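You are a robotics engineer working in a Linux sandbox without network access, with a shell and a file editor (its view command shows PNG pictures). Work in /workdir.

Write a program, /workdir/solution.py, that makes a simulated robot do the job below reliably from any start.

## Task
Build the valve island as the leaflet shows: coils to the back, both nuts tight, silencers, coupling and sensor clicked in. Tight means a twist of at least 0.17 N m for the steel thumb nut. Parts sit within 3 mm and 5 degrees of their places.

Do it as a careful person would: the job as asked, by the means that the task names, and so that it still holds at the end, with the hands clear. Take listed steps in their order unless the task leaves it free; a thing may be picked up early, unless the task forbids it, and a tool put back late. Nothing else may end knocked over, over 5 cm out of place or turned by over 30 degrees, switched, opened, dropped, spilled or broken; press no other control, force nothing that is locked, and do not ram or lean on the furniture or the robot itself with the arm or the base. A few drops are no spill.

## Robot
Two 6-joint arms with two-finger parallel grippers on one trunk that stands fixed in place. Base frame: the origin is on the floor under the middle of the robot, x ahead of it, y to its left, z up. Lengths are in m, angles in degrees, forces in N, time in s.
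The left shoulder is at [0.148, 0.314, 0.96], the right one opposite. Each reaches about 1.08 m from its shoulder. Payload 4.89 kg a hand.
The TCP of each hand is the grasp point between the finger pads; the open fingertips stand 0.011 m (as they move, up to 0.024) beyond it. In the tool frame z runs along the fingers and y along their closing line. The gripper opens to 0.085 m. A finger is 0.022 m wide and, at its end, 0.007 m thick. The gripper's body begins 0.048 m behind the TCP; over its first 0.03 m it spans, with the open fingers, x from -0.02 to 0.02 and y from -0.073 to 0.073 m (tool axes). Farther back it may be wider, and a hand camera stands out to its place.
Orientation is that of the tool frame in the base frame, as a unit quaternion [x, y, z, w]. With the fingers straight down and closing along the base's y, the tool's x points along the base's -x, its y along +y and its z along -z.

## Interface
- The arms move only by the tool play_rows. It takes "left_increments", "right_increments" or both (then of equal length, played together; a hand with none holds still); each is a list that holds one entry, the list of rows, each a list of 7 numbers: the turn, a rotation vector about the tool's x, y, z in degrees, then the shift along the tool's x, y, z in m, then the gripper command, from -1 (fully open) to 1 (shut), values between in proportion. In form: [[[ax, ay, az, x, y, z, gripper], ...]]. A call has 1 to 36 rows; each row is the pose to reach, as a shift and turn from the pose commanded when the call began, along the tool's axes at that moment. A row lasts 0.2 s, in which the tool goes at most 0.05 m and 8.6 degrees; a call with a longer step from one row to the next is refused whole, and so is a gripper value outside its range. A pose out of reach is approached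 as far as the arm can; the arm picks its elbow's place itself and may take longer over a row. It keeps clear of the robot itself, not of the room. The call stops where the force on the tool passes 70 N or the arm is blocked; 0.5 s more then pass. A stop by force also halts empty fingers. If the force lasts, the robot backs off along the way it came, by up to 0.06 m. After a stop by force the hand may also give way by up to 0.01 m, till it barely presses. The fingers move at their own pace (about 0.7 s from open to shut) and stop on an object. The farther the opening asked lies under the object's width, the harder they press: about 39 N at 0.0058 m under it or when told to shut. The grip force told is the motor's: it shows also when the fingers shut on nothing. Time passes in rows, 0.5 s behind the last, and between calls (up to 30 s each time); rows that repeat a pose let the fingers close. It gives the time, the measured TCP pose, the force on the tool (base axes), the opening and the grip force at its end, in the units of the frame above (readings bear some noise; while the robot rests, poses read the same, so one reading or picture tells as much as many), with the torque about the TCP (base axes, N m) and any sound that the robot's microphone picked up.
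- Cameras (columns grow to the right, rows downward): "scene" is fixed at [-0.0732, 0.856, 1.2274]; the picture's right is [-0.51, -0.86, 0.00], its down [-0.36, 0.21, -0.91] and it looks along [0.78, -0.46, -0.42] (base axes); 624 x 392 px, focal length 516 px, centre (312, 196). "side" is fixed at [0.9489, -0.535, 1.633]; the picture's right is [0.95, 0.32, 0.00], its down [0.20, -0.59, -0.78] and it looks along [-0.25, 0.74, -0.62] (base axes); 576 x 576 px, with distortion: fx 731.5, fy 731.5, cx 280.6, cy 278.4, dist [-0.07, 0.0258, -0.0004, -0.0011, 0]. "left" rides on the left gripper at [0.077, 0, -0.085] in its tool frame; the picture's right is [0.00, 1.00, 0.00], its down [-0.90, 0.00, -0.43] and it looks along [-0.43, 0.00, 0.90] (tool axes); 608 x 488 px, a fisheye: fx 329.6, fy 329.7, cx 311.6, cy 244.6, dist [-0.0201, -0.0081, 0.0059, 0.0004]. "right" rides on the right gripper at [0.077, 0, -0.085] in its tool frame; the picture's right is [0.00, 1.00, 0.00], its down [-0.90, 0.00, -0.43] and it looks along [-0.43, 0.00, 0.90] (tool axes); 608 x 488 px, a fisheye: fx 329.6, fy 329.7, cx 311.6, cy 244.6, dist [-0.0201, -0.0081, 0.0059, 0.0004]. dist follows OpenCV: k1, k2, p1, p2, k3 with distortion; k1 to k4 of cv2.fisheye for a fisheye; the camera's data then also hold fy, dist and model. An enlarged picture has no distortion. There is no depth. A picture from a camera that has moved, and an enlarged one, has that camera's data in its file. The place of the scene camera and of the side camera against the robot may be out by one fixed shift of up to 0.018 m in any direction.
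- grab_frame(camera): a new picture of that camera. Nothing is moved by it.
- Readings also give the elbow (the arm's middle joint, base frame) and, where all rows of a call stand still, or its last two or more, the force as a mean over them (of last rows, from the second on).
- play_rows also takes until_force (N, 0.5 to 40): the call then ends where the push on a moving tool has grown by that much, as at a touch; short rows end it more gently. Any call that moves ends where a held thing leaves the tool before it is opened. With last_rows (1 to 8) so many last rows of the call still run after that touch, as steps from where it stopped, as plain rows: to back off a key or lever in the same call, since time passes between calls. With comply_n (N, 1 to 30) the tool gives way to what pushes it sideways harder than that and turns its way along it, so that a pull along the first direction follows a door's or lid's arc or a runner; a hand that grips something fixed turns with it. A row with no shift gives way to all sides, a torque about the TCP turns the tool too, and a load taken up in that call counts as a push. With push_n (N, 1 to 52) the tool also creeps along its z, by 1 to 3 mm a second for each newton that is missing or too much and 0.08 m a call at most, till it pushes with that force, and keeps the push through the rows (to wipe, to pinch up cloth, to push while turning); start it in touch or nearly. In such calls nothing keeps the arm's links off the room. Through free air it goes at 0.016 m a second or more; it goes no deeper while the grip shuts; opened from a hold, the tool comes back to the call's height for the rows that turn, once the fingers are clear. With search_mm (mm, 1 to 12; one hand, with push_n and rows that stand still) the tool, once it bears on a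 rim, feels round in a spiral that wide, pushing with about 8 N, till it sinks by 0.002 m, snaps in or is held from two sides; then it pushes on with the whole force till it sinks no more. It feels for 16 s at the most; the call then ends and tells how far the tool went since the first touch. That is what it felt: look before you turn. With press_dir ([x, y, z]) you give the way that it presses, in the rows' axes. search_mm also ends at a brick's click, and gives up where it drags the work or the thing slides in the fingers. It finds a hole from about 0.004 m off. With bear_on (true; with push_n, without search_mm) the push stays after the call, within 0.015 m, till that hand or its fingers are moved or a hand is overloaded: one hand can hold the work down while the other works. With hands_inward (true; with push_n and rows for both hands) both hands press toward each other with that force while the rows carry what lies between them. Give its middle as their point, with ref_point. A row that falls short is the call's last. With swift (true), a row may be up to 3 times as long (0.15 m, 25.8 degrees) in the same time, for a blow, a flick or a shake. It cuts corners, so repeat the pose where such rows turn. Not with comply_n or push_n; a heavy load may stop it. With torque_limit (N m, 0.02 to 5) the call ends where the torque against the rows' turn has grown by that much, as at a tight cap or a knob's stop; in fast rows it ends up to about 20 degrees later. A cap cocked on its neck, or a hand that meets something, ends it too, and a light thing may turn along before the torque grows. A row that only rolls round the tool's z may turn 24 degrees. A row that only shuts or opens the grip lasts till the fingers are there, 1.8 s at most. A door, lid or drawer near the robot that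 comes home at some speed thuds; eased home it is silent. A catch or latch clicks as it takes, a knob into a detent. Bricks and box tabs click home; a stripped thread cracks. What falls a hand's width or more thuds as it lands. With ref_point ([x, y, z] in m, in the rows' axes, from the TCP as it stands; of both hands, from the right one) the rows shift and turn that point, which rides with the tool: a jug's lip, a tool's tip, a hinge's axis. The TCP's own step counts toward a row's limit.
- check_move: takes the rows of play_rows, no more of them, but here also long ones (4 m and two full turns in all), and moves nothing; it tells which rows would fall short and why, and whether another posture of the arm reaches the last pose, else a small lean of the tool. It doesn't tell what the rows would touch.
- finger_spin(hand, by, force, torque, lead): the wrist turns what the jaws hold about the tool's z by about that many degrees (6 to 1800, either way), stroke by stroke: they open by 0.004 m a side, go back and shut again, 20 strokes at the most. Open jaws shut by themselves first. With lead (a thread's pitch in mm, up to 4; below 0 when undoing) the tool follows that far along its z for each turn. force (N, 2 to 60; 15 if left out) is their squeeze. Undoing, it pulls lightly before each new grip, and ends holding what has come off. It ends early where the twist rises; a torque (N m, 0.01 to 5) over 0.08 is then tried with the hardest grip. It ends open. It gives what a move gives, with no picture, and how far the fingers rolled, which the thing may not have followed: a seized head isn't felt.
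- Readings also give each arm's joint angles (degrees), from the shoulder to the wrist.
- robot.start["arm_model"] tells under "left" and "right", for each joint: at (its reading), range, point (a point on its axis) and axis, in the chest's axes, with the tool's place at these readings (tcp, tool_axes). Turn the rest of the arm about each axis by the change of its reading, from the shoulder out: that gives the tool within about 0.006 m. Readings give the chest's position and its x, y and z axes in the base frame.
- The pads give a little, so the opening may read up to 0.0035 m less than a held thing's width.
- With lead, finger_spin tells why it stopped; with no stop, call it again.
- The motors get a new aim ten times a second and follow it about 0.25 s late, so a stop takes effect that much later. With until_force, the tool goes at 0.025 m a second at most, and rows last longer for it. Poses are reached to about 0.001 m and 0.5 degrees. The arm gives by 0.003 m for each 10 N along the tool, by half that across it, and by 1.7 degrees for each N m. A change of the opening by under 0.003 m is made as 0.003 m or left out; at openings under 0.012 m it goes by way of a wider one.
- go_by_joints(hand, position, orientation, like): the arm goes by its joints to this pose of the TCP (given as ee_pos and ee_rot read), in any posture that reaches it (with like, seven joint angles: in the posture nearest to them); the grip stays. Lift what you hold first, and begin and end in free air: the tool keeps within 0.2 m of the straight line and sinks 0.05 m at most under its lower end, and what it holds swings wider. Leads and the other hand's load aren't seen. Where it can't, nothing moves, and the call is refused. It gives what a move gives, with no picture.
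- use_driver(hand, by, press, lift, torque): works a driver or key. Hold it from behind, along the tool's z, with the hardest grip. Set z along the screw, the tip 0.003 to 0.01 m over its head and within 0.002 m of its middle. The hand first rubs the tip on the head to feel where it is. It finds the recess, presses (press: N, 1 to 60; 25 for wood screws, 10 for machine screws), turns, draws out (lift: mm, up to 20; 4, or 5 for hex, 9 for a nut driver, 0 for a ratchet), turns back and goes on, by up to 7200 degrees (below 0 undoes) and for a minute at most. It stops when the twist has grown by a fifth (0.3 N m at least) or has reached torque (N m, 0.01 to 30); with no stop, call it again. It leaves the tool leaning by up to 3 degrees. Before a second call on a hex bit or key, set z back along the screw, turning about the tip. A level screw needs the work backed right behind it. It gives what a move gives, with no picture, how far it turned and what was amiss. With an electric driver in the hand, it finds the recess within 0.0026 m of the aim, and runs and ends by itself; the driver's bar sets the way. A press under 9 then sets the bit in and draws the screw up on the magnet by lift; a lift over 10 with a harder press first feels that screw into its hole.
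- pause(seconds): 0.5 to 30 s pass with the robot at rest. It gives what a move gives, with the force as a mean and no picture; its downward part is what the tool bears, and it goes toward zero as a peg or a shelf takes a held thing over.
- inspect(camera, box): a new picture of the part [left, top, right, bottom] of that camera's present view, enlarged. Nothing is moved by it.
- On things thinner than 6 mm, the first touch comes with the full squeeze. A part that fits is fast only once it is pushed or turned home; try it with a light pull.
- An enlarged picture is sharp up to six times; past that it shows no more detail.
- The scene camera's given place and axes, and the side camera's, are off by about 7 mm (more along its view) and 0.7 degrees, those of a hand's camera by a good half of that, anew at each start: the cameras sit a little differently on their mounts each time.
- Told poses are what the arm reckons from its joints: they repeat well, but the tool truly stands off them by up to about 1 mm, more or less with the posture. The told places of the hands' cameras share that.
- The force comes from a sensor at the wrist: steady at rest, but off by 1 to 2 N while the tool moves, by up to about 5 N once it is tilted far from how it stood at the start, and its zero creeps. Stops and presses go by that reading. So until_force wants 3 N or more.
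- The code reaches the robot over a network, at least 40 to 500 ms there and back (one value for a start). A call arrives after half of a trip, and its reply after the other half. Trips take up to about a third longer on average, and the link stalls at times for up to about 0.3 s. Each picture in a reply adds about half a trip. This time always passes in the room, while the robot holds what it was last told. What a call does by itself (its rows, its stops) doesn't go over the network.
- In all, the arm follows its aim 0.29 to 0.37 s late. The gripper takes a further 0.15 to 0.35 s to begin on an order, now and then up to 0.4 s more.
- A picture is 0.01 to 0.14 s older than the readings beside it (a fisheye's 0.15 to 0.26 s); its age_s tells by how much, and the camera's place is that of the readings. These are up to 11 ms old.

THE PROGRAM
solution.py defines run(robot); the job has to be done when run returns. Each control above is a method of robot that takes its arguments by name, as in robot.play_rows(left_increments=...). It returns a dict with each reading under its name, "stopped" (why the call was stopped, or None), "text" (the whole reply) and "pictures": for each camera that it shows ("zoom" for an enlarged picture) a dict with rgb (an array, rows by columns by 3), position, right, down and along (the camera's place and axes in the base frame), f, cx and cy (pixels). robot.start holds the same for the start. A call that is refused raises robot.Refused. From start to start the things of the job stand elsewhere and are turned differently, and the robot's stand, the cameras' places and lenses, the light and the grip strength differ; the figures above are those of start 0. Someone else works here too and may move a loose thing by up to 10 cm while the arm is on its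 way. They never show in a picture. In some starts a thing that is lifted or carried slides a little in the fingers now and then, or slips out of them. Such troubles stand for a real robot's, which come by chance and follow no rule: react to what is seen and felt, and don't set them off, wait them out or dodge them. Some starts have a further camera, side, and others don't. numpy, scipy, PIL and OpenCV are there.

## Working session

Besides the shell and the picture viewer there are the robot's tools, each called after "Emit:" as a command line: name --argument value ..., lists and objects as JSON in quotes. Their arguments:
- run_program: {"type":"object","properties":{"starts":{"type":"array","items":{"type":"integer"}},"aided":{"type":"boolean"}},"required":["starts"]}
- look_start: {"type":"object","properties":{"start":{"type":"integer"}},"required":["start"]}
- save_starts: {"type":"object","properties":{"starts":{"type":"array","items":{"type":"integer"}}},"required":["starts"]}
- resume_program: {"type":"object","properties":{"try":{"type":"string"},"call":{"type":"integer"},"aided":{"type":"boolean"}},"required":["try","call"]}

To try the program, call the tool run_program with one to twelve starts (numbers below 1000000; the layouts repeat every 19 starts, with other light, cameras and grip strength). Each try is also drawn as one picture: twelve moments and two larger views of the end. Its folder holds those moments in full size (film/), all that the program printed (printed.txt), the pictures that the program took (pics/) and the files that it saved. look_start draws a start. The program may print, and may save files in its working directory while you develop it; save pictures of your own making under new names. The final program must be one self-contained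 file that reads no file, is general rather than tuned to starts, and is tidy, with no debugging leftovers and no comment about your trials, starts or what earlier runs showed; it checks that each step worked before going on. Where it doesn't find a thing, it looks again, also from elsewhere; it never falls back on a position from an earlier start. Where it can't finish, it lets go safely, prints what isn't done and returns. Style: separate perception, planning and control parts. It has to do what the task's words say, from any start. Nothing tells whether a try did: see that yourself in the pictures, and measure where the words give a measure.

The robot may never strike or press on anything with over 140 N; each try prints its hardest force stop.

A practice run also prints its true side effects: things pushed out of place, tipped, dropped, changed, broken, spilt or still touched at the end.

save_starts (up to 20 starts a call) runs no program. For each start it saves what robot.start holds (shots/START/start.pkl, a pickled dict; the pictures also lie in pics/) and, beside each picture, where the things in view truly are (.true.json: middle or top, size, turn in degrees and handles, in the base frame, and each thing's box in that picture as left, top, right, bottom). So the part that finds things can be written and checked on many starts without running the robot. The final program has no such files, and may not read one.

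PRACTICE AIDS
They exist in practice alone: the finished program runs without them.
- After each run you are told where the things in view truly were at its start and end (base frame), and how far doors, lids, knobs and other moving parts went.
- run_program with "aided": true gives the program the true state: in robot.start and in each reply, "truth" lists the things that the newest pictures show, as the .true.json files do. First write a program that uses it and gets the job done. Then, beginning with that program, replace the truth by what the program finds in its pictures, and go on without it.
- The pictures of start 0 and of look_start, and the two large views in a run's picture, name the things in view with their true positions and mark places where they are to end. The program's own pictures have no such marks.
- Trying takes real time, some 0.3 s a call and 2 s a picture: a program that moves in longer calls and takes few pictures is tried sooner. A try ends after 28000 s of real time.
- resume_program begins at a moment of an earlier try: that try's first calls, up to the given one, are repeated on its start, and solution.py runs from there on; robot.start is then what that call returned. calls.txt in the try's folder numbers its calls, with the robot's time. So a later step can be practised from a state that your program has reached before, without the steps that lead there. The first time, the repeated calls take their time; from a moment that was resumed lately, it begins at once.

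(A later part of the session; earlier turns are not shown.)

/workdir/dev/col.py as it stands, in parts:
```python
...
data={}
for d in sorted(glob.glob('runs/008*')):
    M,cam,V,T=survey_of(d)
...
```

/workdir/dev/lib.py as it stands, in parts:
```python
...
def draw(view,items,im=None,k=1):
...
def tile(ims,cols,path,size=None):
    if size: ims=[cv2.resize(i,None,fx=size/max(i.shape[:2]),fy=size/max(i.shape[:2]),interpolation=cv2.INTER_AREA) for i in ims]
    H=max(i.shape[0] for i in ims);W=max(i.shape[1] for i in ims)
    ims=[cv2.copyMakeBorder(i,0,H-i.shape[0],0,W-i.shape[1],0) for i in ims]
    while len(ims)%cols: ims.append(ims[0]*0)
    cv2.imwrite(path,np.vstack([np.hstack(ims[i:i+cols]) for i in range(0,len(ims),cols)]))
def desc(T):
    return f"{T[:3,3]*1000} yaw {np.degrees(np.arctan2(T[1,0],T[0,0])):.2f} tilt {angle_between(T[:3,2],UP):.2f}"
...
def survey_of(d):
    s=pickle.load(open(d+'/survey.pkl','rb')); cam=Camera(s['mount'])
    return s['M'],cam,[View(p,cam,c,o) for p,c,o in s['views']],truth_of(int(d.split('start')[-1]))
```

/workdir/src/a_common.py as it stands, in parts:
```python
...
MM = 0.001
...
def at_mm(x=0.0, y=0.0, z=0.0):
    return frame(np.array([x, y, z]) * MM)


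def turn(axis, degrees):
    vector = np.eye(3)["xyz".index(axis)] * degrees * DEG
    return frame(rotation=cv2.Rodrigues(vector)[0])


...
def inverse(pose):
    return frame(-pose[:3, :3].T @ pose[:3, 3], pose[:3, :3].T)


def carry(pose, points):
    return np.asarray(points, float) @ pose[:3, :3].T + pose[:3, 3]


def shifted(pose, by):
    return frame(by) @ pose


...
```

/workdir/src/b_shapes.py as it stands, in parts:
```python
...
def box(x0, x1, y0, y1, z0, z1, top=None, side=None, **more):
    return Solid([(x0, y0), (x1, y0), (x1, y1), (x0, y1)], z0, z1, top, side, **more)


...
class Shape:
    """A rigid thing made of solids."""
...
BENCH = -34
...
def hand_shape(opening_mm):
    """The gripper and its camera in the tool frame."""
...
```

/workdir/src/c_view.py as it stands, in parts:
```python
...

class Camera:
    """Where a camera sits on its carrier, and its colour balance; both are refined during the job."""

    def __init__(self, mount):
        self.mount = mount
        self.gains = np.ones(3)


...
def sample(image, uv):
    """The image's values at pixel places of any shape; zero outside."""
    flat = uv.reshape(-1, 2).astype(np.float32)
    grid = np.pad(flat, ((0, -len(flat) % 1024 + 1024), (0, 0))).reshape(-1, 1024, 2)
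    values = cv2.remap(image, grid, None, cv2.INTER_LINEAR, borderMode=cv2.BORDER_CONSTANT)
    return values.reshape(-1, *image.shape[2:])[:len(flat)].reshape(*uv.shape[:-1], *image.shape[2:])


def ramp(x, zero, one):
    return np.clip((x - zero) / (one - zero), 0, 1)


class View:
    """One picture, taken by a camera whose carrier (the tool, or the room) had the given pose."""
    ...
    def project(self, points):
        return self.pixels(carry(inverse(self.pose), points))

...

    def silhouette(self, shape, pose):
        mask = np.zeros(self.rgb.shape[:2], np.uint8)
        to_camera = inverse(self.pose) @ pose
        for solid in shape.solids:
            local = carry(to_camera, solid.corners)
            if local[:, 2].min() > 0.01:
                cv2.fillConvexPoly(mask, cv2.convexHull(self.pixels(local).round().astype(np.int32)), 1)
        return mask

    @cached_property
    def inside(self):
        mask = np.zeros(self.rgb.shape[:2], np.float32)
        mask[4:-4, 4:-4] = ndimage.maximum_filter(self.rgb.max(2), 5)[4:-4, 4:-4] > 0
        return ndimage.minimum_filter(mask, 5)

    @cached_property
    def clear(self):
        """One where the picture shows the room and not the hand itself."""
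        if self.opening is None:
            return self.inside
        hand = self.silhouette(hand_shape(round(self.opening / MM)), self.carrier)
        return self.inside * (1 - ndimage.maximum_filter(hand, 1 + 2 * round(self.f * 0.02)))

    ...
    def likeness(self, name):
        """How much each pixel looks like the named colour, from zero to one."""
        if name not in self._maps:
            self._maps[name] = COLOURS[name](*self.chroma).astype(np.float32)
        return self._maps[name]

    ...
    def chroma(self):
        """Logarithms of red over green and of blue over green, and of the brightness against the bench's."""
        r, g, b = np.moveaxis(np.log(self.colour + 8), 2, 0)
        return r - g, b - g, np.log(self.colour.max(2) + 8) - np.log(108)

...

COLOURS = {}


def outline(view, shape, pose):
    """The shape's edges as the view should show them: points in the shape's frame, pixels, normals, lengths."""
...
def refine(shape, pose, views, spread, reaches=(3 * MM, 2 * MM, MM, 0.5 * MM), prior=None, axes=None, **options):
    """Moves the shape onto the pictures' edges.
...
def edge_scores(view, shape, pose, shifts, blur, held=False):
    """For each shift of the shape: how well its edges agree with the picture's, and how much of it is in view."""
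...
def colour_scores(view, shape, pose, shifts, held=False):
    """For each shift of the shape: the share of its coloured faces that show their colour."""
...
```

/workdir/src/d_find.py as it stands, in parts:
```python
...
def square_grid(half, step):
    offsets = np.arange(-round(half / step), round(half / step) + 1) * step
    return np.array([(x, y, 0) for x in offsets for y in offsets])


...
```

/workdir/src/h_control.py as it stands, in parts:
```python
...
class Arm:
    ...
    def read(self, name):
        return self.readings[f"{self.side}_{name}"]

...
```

View /tmp/a.png

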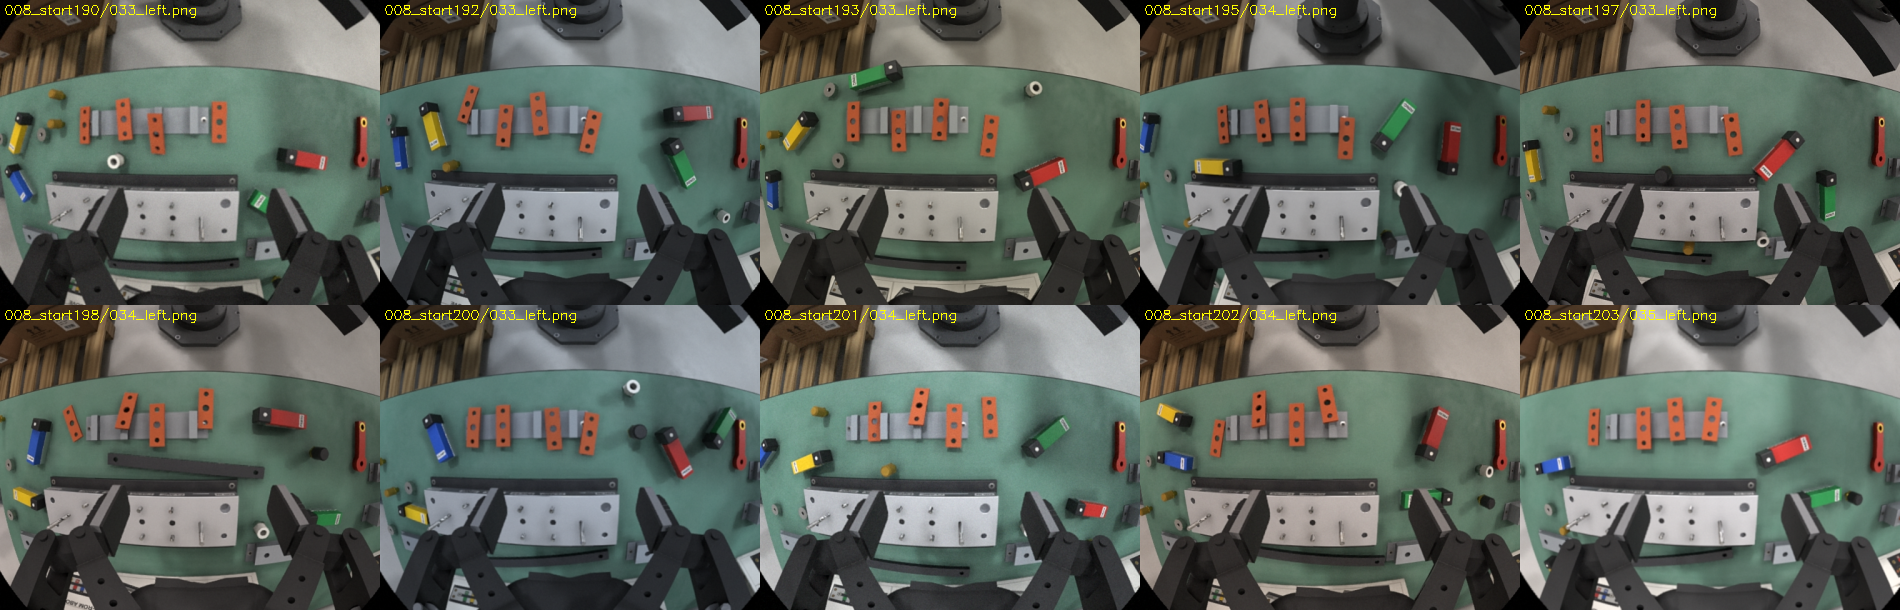

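```bash
cd /workdir && cat > dev/conv.py <<'E'
exec(open('/workdir/dev/lib.py').read())
import os
for d in sorted(glob.glob('runs/007*')):
    L=pickle.load(open(d+'/log.pkl','rb')); fs=sorted(f for f in glob.glob(d+'/pics/*.png') if '/000_' not in f)
    vs=[e for e in L if e['kind']=='view']; n=[e for e in L if e['kind']=='note'][0]
    views=[(dict(e['pic'],rgb=cv2.imread(f)[...,::-1].copy()),e['carrier'],e['opening']) for e,f in zip(vs,fs)]
    pickle.dump(dict(M=n['M'],mount=n['mount'],views=views),open(d+'/survey.pkl','wb'))
E
python3 dev/conv.py; sed -i "s#runs/008\*#runs/007*#" dev/col.py; python3 dev/col.py
```

```text
rt1 [ 76.78 114.36 109.78] [120. 111. 115. 107. 122. 124.]
rt4 [ 83.68 106.04  93.8 ] [101. 120. 102. 109. 103. 102.]
rt6 [107.1  132.65 118.77] [130. 130. 124. 139. 132. 134.]
rt9 [76.74 98.5  85.71] [ 99.  99. 102.  98. 100.  88.]
bench                    1502 [-0.47 -0.45 -0.42 -0.31 -0.2 ] [-0.22 -0.2  -0.19 -0.14 -0.06] [-0.87 -0.38  0.06  0.23  0.46]
black  blue valve        12 [-0.27 -0.26 -0.23 -0.19 -0.19] [-0.11 -0.1  -0.09 -0.07 -0.03] [-1.36 -1.17 -0.88 -0.62 -0.56]
black  green valve       12 [-0.44 -0.3  -0.23 -0.18 -0.18] [-0.16 -0.16 -0.12 -0.09 -0.07] [-1.78 -1.52 -1.04 -0.56 -0.52]
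black  hold down bar     18 [-0.32 -0.21 -0.18 -0.18 -0.17] [-0.08 -0.07 -0.06 -0.04 -0.04] [-1.53 -0.8  -0.62 -0.54 -0.49]
black  manifold          24 [-0.18 -0.18 -0.16 -0.15 -0.15] [-0.08 -0.08 -0.06 -0.04 -0.04] [-0.88 -0.86 -0.77 -0.52 -0.36]
black  pressure sensor   14 [-0.27 -0.27 -0.24 -0.2  -0.18] [-0.14 -0.13 -0.11 -0.07 -0.06] [-1.22 -1.16 -1.03 -0.7  -0.57]
black  red valve         14 [-0.26 -0.23 -0.2  -0.15 -0.14] [-0.12 -0.11 -0.1  -0.07 -0.06] [-1.35 -1.21 -0.89 -0.56 -0.51]
black  yellow valve      14 [-0.27 -0.26 -0.21 -0.17 -0.15] [-0.13 -0.12 -0.11 -0.07 -0.05] [-1.37 -1.24 -1.01 -0.49 -0.37]
blue   blue valve        13 [-0.63 -0.62 -0.57 -0.41 -0.25] [0.1  0.4  0.52 0.57 0.59] [-0.09  0.    0.13  0.43  0.45]
brass  exhaust silencer  27 [-0.07 -0.06 -0.03  0.04  0.05] [-0.94 -0.91 -0.85 -0.75 -0.71] [-0.56 -0.5  -0.37 -0.18  0.1 ]
green  green valve       13 [-1.04 -1.03 -0.88 -0.62 -0.61] [-0.61 -0.61 -0.53 -0.39 -0.37] [-0.75 -0.67 -0.32  0.2   0.29]
orange valve gasket      57 [-0.03  0.39  0.44  0.46  0.48] [-0.47 -0.46 -0.44 -0.37  0.01] [-2.55 -0.25  0.24  0.34  0.41]
red    red valve         15 [0.52 0.59 0.68 0.91 0.95] [-0.18 -0.17 -0.15 -0.11 -0.11] [-0.5  -0.38 -0.09  0.36  0.4 ]
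steel  manifold          24 [-0.21 -0.19 -0.18 -0.17 -0.17] [-0.09 -0.08 -0.08 -0.07 -0.06] [0.31 0.32 0.4  0.58 0.7 ]
steel  steel thumb nut   29 [-0.22 -0.17 -0.17 -0.16 -0.15] [-0.13 -0.13 -0.12 -0.09 -0.08] [-0.01  0.04  0.13  0.39  0.72]
white  supply coupling   11 [-0.2  -0.19 -0.18 -0.17 -0.17] [-0.16 -0.16 -0.13 -0.11 -0.11] [-0.23 -0.11  0.09  0.34  0.5 ]
yellow yellow valve      13 [-0.07 -0.06 -0.01  0.    0.01] [-1.54 -1.51 -1.23 -0.95 -0.9 ] [-0.34  0.03  0.19  0.53  0.55]
```

```bash
cd /workdir && python3 - <<'E'
s=open('src/c_view.py').read()
s=s.replace('''            self._maps[name] = COLOURS[name](*self.chroma).astype(np.float32)
''','''            limits = zip(self.chroma, COLOURS[name], (0.07, 0.07, 0.2))
            self._maps[name] = np.min([ramp(np.minimum(x - low, high - x), -soft, 0) for x, (low, high), soft in limits],
                                      0).astype(np.float32)
''')
s=s.replace("np.log(self.colour.max(2) + 8) - np.log(108)","np.log((self.colour.max(2) + 8) / (BENCH_COLOUR[1] + 8))")
s=s.replace('''

COLOURS = {}
''','')
s=s.replace('''class Camera:''','''BENCH_COLOUR = np.array([85, 108, 96])

# The ranges of View.chroma that count as each colour.
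COLOURS = {
    "black": ((-0.09, 0.15), (-0.10, 0.15), (-9, -0.50)),
    "pale": ((-0.05, 0.12), (-0.11, 0.05), (-0.20, 9)),
    "brass": ((-0.03, 0.35), (-1.10, -0.45), (-9, 9)),
    "yellow": ((0.05, 0.32), (-2.50, -0.70), (-9, 9)),
    "orange": ((0.40, 0.85), (-0.65, -0.26), (-9, 9)),
    "red": ((0.50, 2.00), (-0.18, 0.10), (-9, 9)),
    "green": ((-2.00, -0.42), (-1.00, -0.25), (-9, 9)),
    "blue": ((-1.00, -0.15), (0.30, 1.50), (-9, 9)),
}


class Camera:''')
s=s.replace('''    @cached_property
    def colour(self):
        """Balanced red, green and blue."""
        return cv2.GaussianBlur(self.rgb.astype(np.float32), (0, 0), 1.0) * self.camera.gains.astype(np.float32)

''','')
s=s.replace('''        r, g, b = np.moveaxis(np.log(self.colour + 8), 2, 0)
        return r - g, b - g, np.log((self.colour.max(2) + 8) / (BENCH_COLOUR[1] + 8))''','''        balanced = cv2.GaussianBlur(self.rgb.astype(np.float32), (0, 0), 1.0) * self.camera.gains
        r, g, b = logs = np.moveaxis(np.log(balanced + 8), 2, 0)
        return r - g, b - g, logs.max(0) - np.log(BENCH_COLOUR[1] + 8)''')
s=s.replace('''    def silhouette(self, shape, pose):
        mask = np.zeros(self.rgb.shape[:2], np.uint8)
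        to_camera = inverse(self.pose) @ pose
        for solid in shape.solids:
''','''    def silhouette(self, solids, pose):
        mask = np.zeros(self.rgb.shape[:2], np.uint8)
        to_camera = inverse(self.pose) @ pose
        for solid in solids:
''')
s=s.replace("self.silhouette(hand_shape(round(self.opening / MM)), self.carrier)","self.silhouette(hand_shape(round(self.opening / MM)).solids, self.carrier)")
open('src/c_view.py','w').write(s)
s=open('src/b_shapes.py').read()
s=s.replace('"steel"','"pale"').replace('"white"','"pale"')
open('src/b_shapes.py','w').write(s)
E
cat > dev/leaf.py <<'E'
exec(open('/workdir/dev/lib.py').read())
M,cam,V,T=survey_of('runs/008_start190')
print([t for t in T if t['name'] not in ('valve gasket',) and carry(inverse(M),t['centre'])[0]<-0.37 or 'leaflet' in t['name']].__len__())
for t in T:
    p=carry(inverse(M),t['centre'])*1000
    if p[0]<-370 or 'leaf' in t['name']: print(t['name'],p,t['size'],t['yaw'],t['tilt'],t['foot_top_z'])
tile([v.rgb[::-1,::-1,::-1] for v in V[5:]]+[V[4].rgb[::-1,::-1,::-1]],3,'/tmp/a.png',560)
E
python3 dev/leaf.py
```

```text
1
clamp arm [-419.86 -112.9   -26.82] [0.032, 0.097, 0.014] -45.0 0 [0.72, 0.734]
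```

View /tmp/a.png

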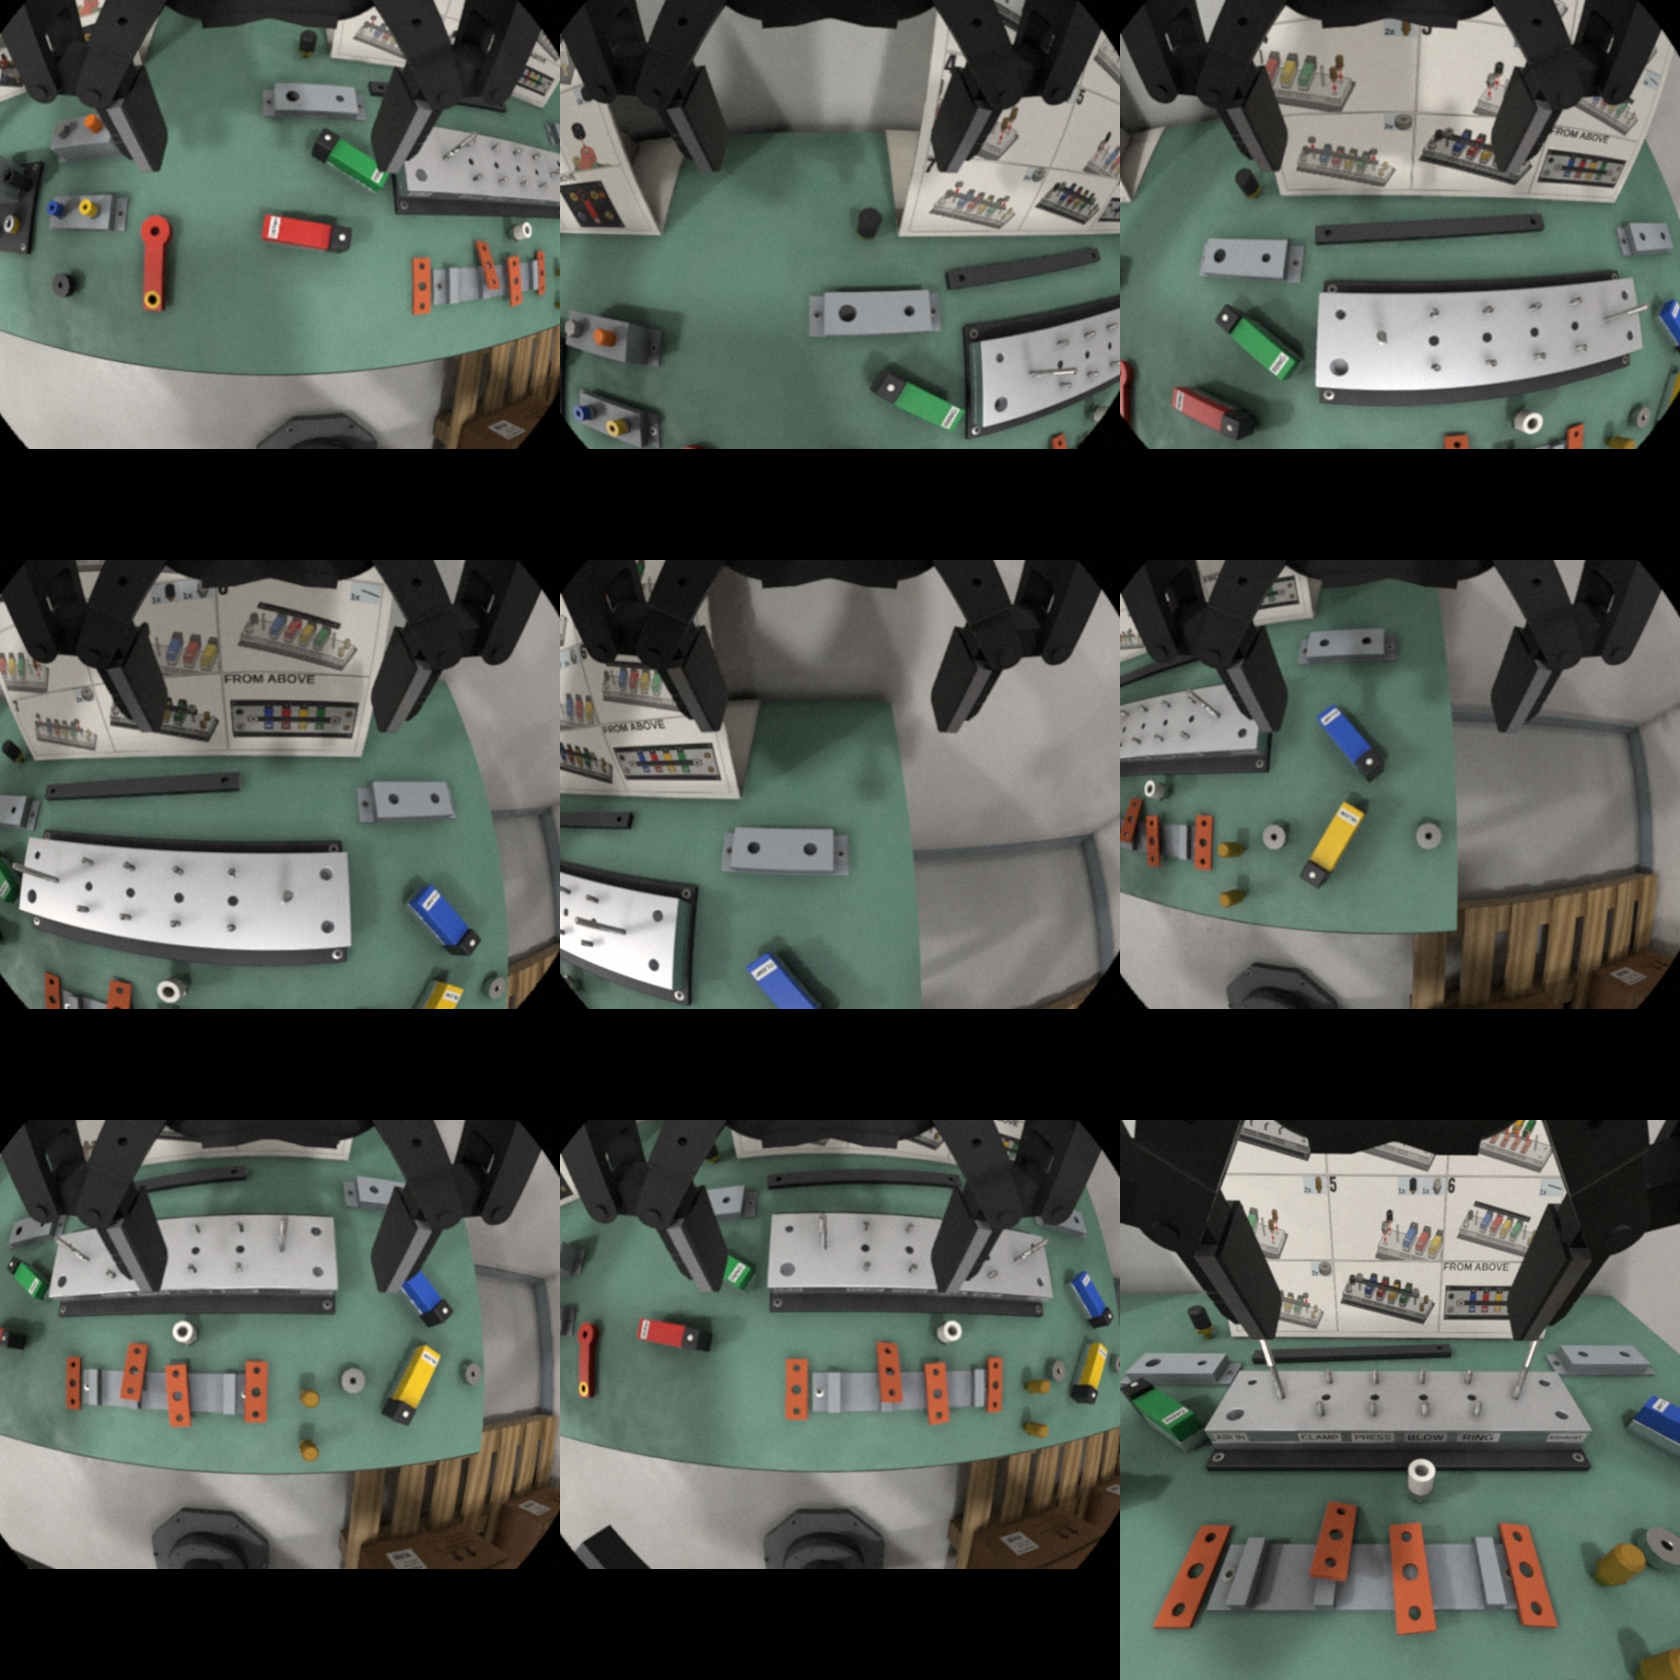

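```bash
cd /workdir && cat > dev/leaf.py <<'E'
exec(open('/workdir/dev/lib.py').read())
def balance(cam,M,V):
    g=carry(M,square_grid(0.2,0.01)*[1.7,1,1]+[0,0,BENCH*MM]); px=[]
    for v in V:
        uv=v.project(g); px.append(sample(v.rgb.astype(np.float32),uv)[sample(v.clear,uv)>.99])
    cam.gains=BENCH_COLOUR/np.median(np.vstack(px),0)
ims=[]
for d in ('runs/008_start190','runs/008_start195','runs/008_start200','runs/008_start198'):
    M,cam,V,T=survey_of(d); balance(cam,M,V[5:]); V=V[5:10]
    for lo,hi in((-150,150),(-850,-560)):
        L=Shape([box(-210,210,0,.01,0,313,None,'pale')],step=8*MM)
        sh=np.array([(x,y,0) for x in np.arange(lo,hi,4) for y in np.arange(130,200,4)])*MM@M[:3,:3].T
        best=[]
        for yaw in(-3,0,3):
            P=M@at_mm(0,0,BENCH)@turn('z',yaw)@turn('x',-24)
            s=0
            for v in V:
                e,seen=edge_scores(v,L,shifted(P,sh.mean(0)),sh-sh.mean(0),4*MM); s=s+e*seen*colour_scores(v,L,shifted(P,sh.mean(0)),sh-sh.mean(0))
            best.append((s.max(),shifted(P,sh[s.argmax()])))
        s,P=max(best,key=lambda b:b[0])
        out=[]
        for w in (202,206,210,214,218) if lo==-150 else (210,):
            L=Shape([box(-w,w,0,.01,0,313,None,'pale')],step=8*MM)
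            f=refine(L,P,V,(20,20,20,5,5,5),(8*MM,5*MM,3*MM,2*MM)); Q=inverse(M)@f.pose
            out.append((f.support,w,Q))
        sup,w,Q=max(out,key=lambda o:o[0]); print(d[-3:],round(s,2),w,round(sup,2),desc(Q))
        L=Shape([box(-w,w,0,.01,0,313,None,'pale')],step=8*MM)
        ims.append(draw(V[1],[(L,M@Q)]))
tile(ims[:4],4,'/tmp/a.png',450)
E
python3 dev/leaf.py
```

```text
190 0.9 210 0.93 [-12.66 151.92 -31.2 ] yaw -0.45 tilt 20.10
190 0.24 210 1.0 [-690.57  155.03  -35.85] yaw -0.33 tilt 21.13
195 1.05 214 0.91 [-83.02 156.86 -34.02] yaw -0.31 tilt 21.86
195 0.23 210 1.0 [-690.61  154.93  -34.73] yaw -0.14 tilt 21.44
200 0.92 206 0.84 [-38.98 147.5  -27.18] yaw 3.26 tilt 22.56
200 0.23 210 0.97 [-692.66  152.91  -31.98] yaw 0.17 tilt 19.89
198 0.72 210 0.99 [ -0.87 125.28 -30.34] yaw 1.30 tilt 20.43
198 0.22 210 1.0 [-689.91  156.05  -37.49] yaw -0.72 tilt 22.10
```

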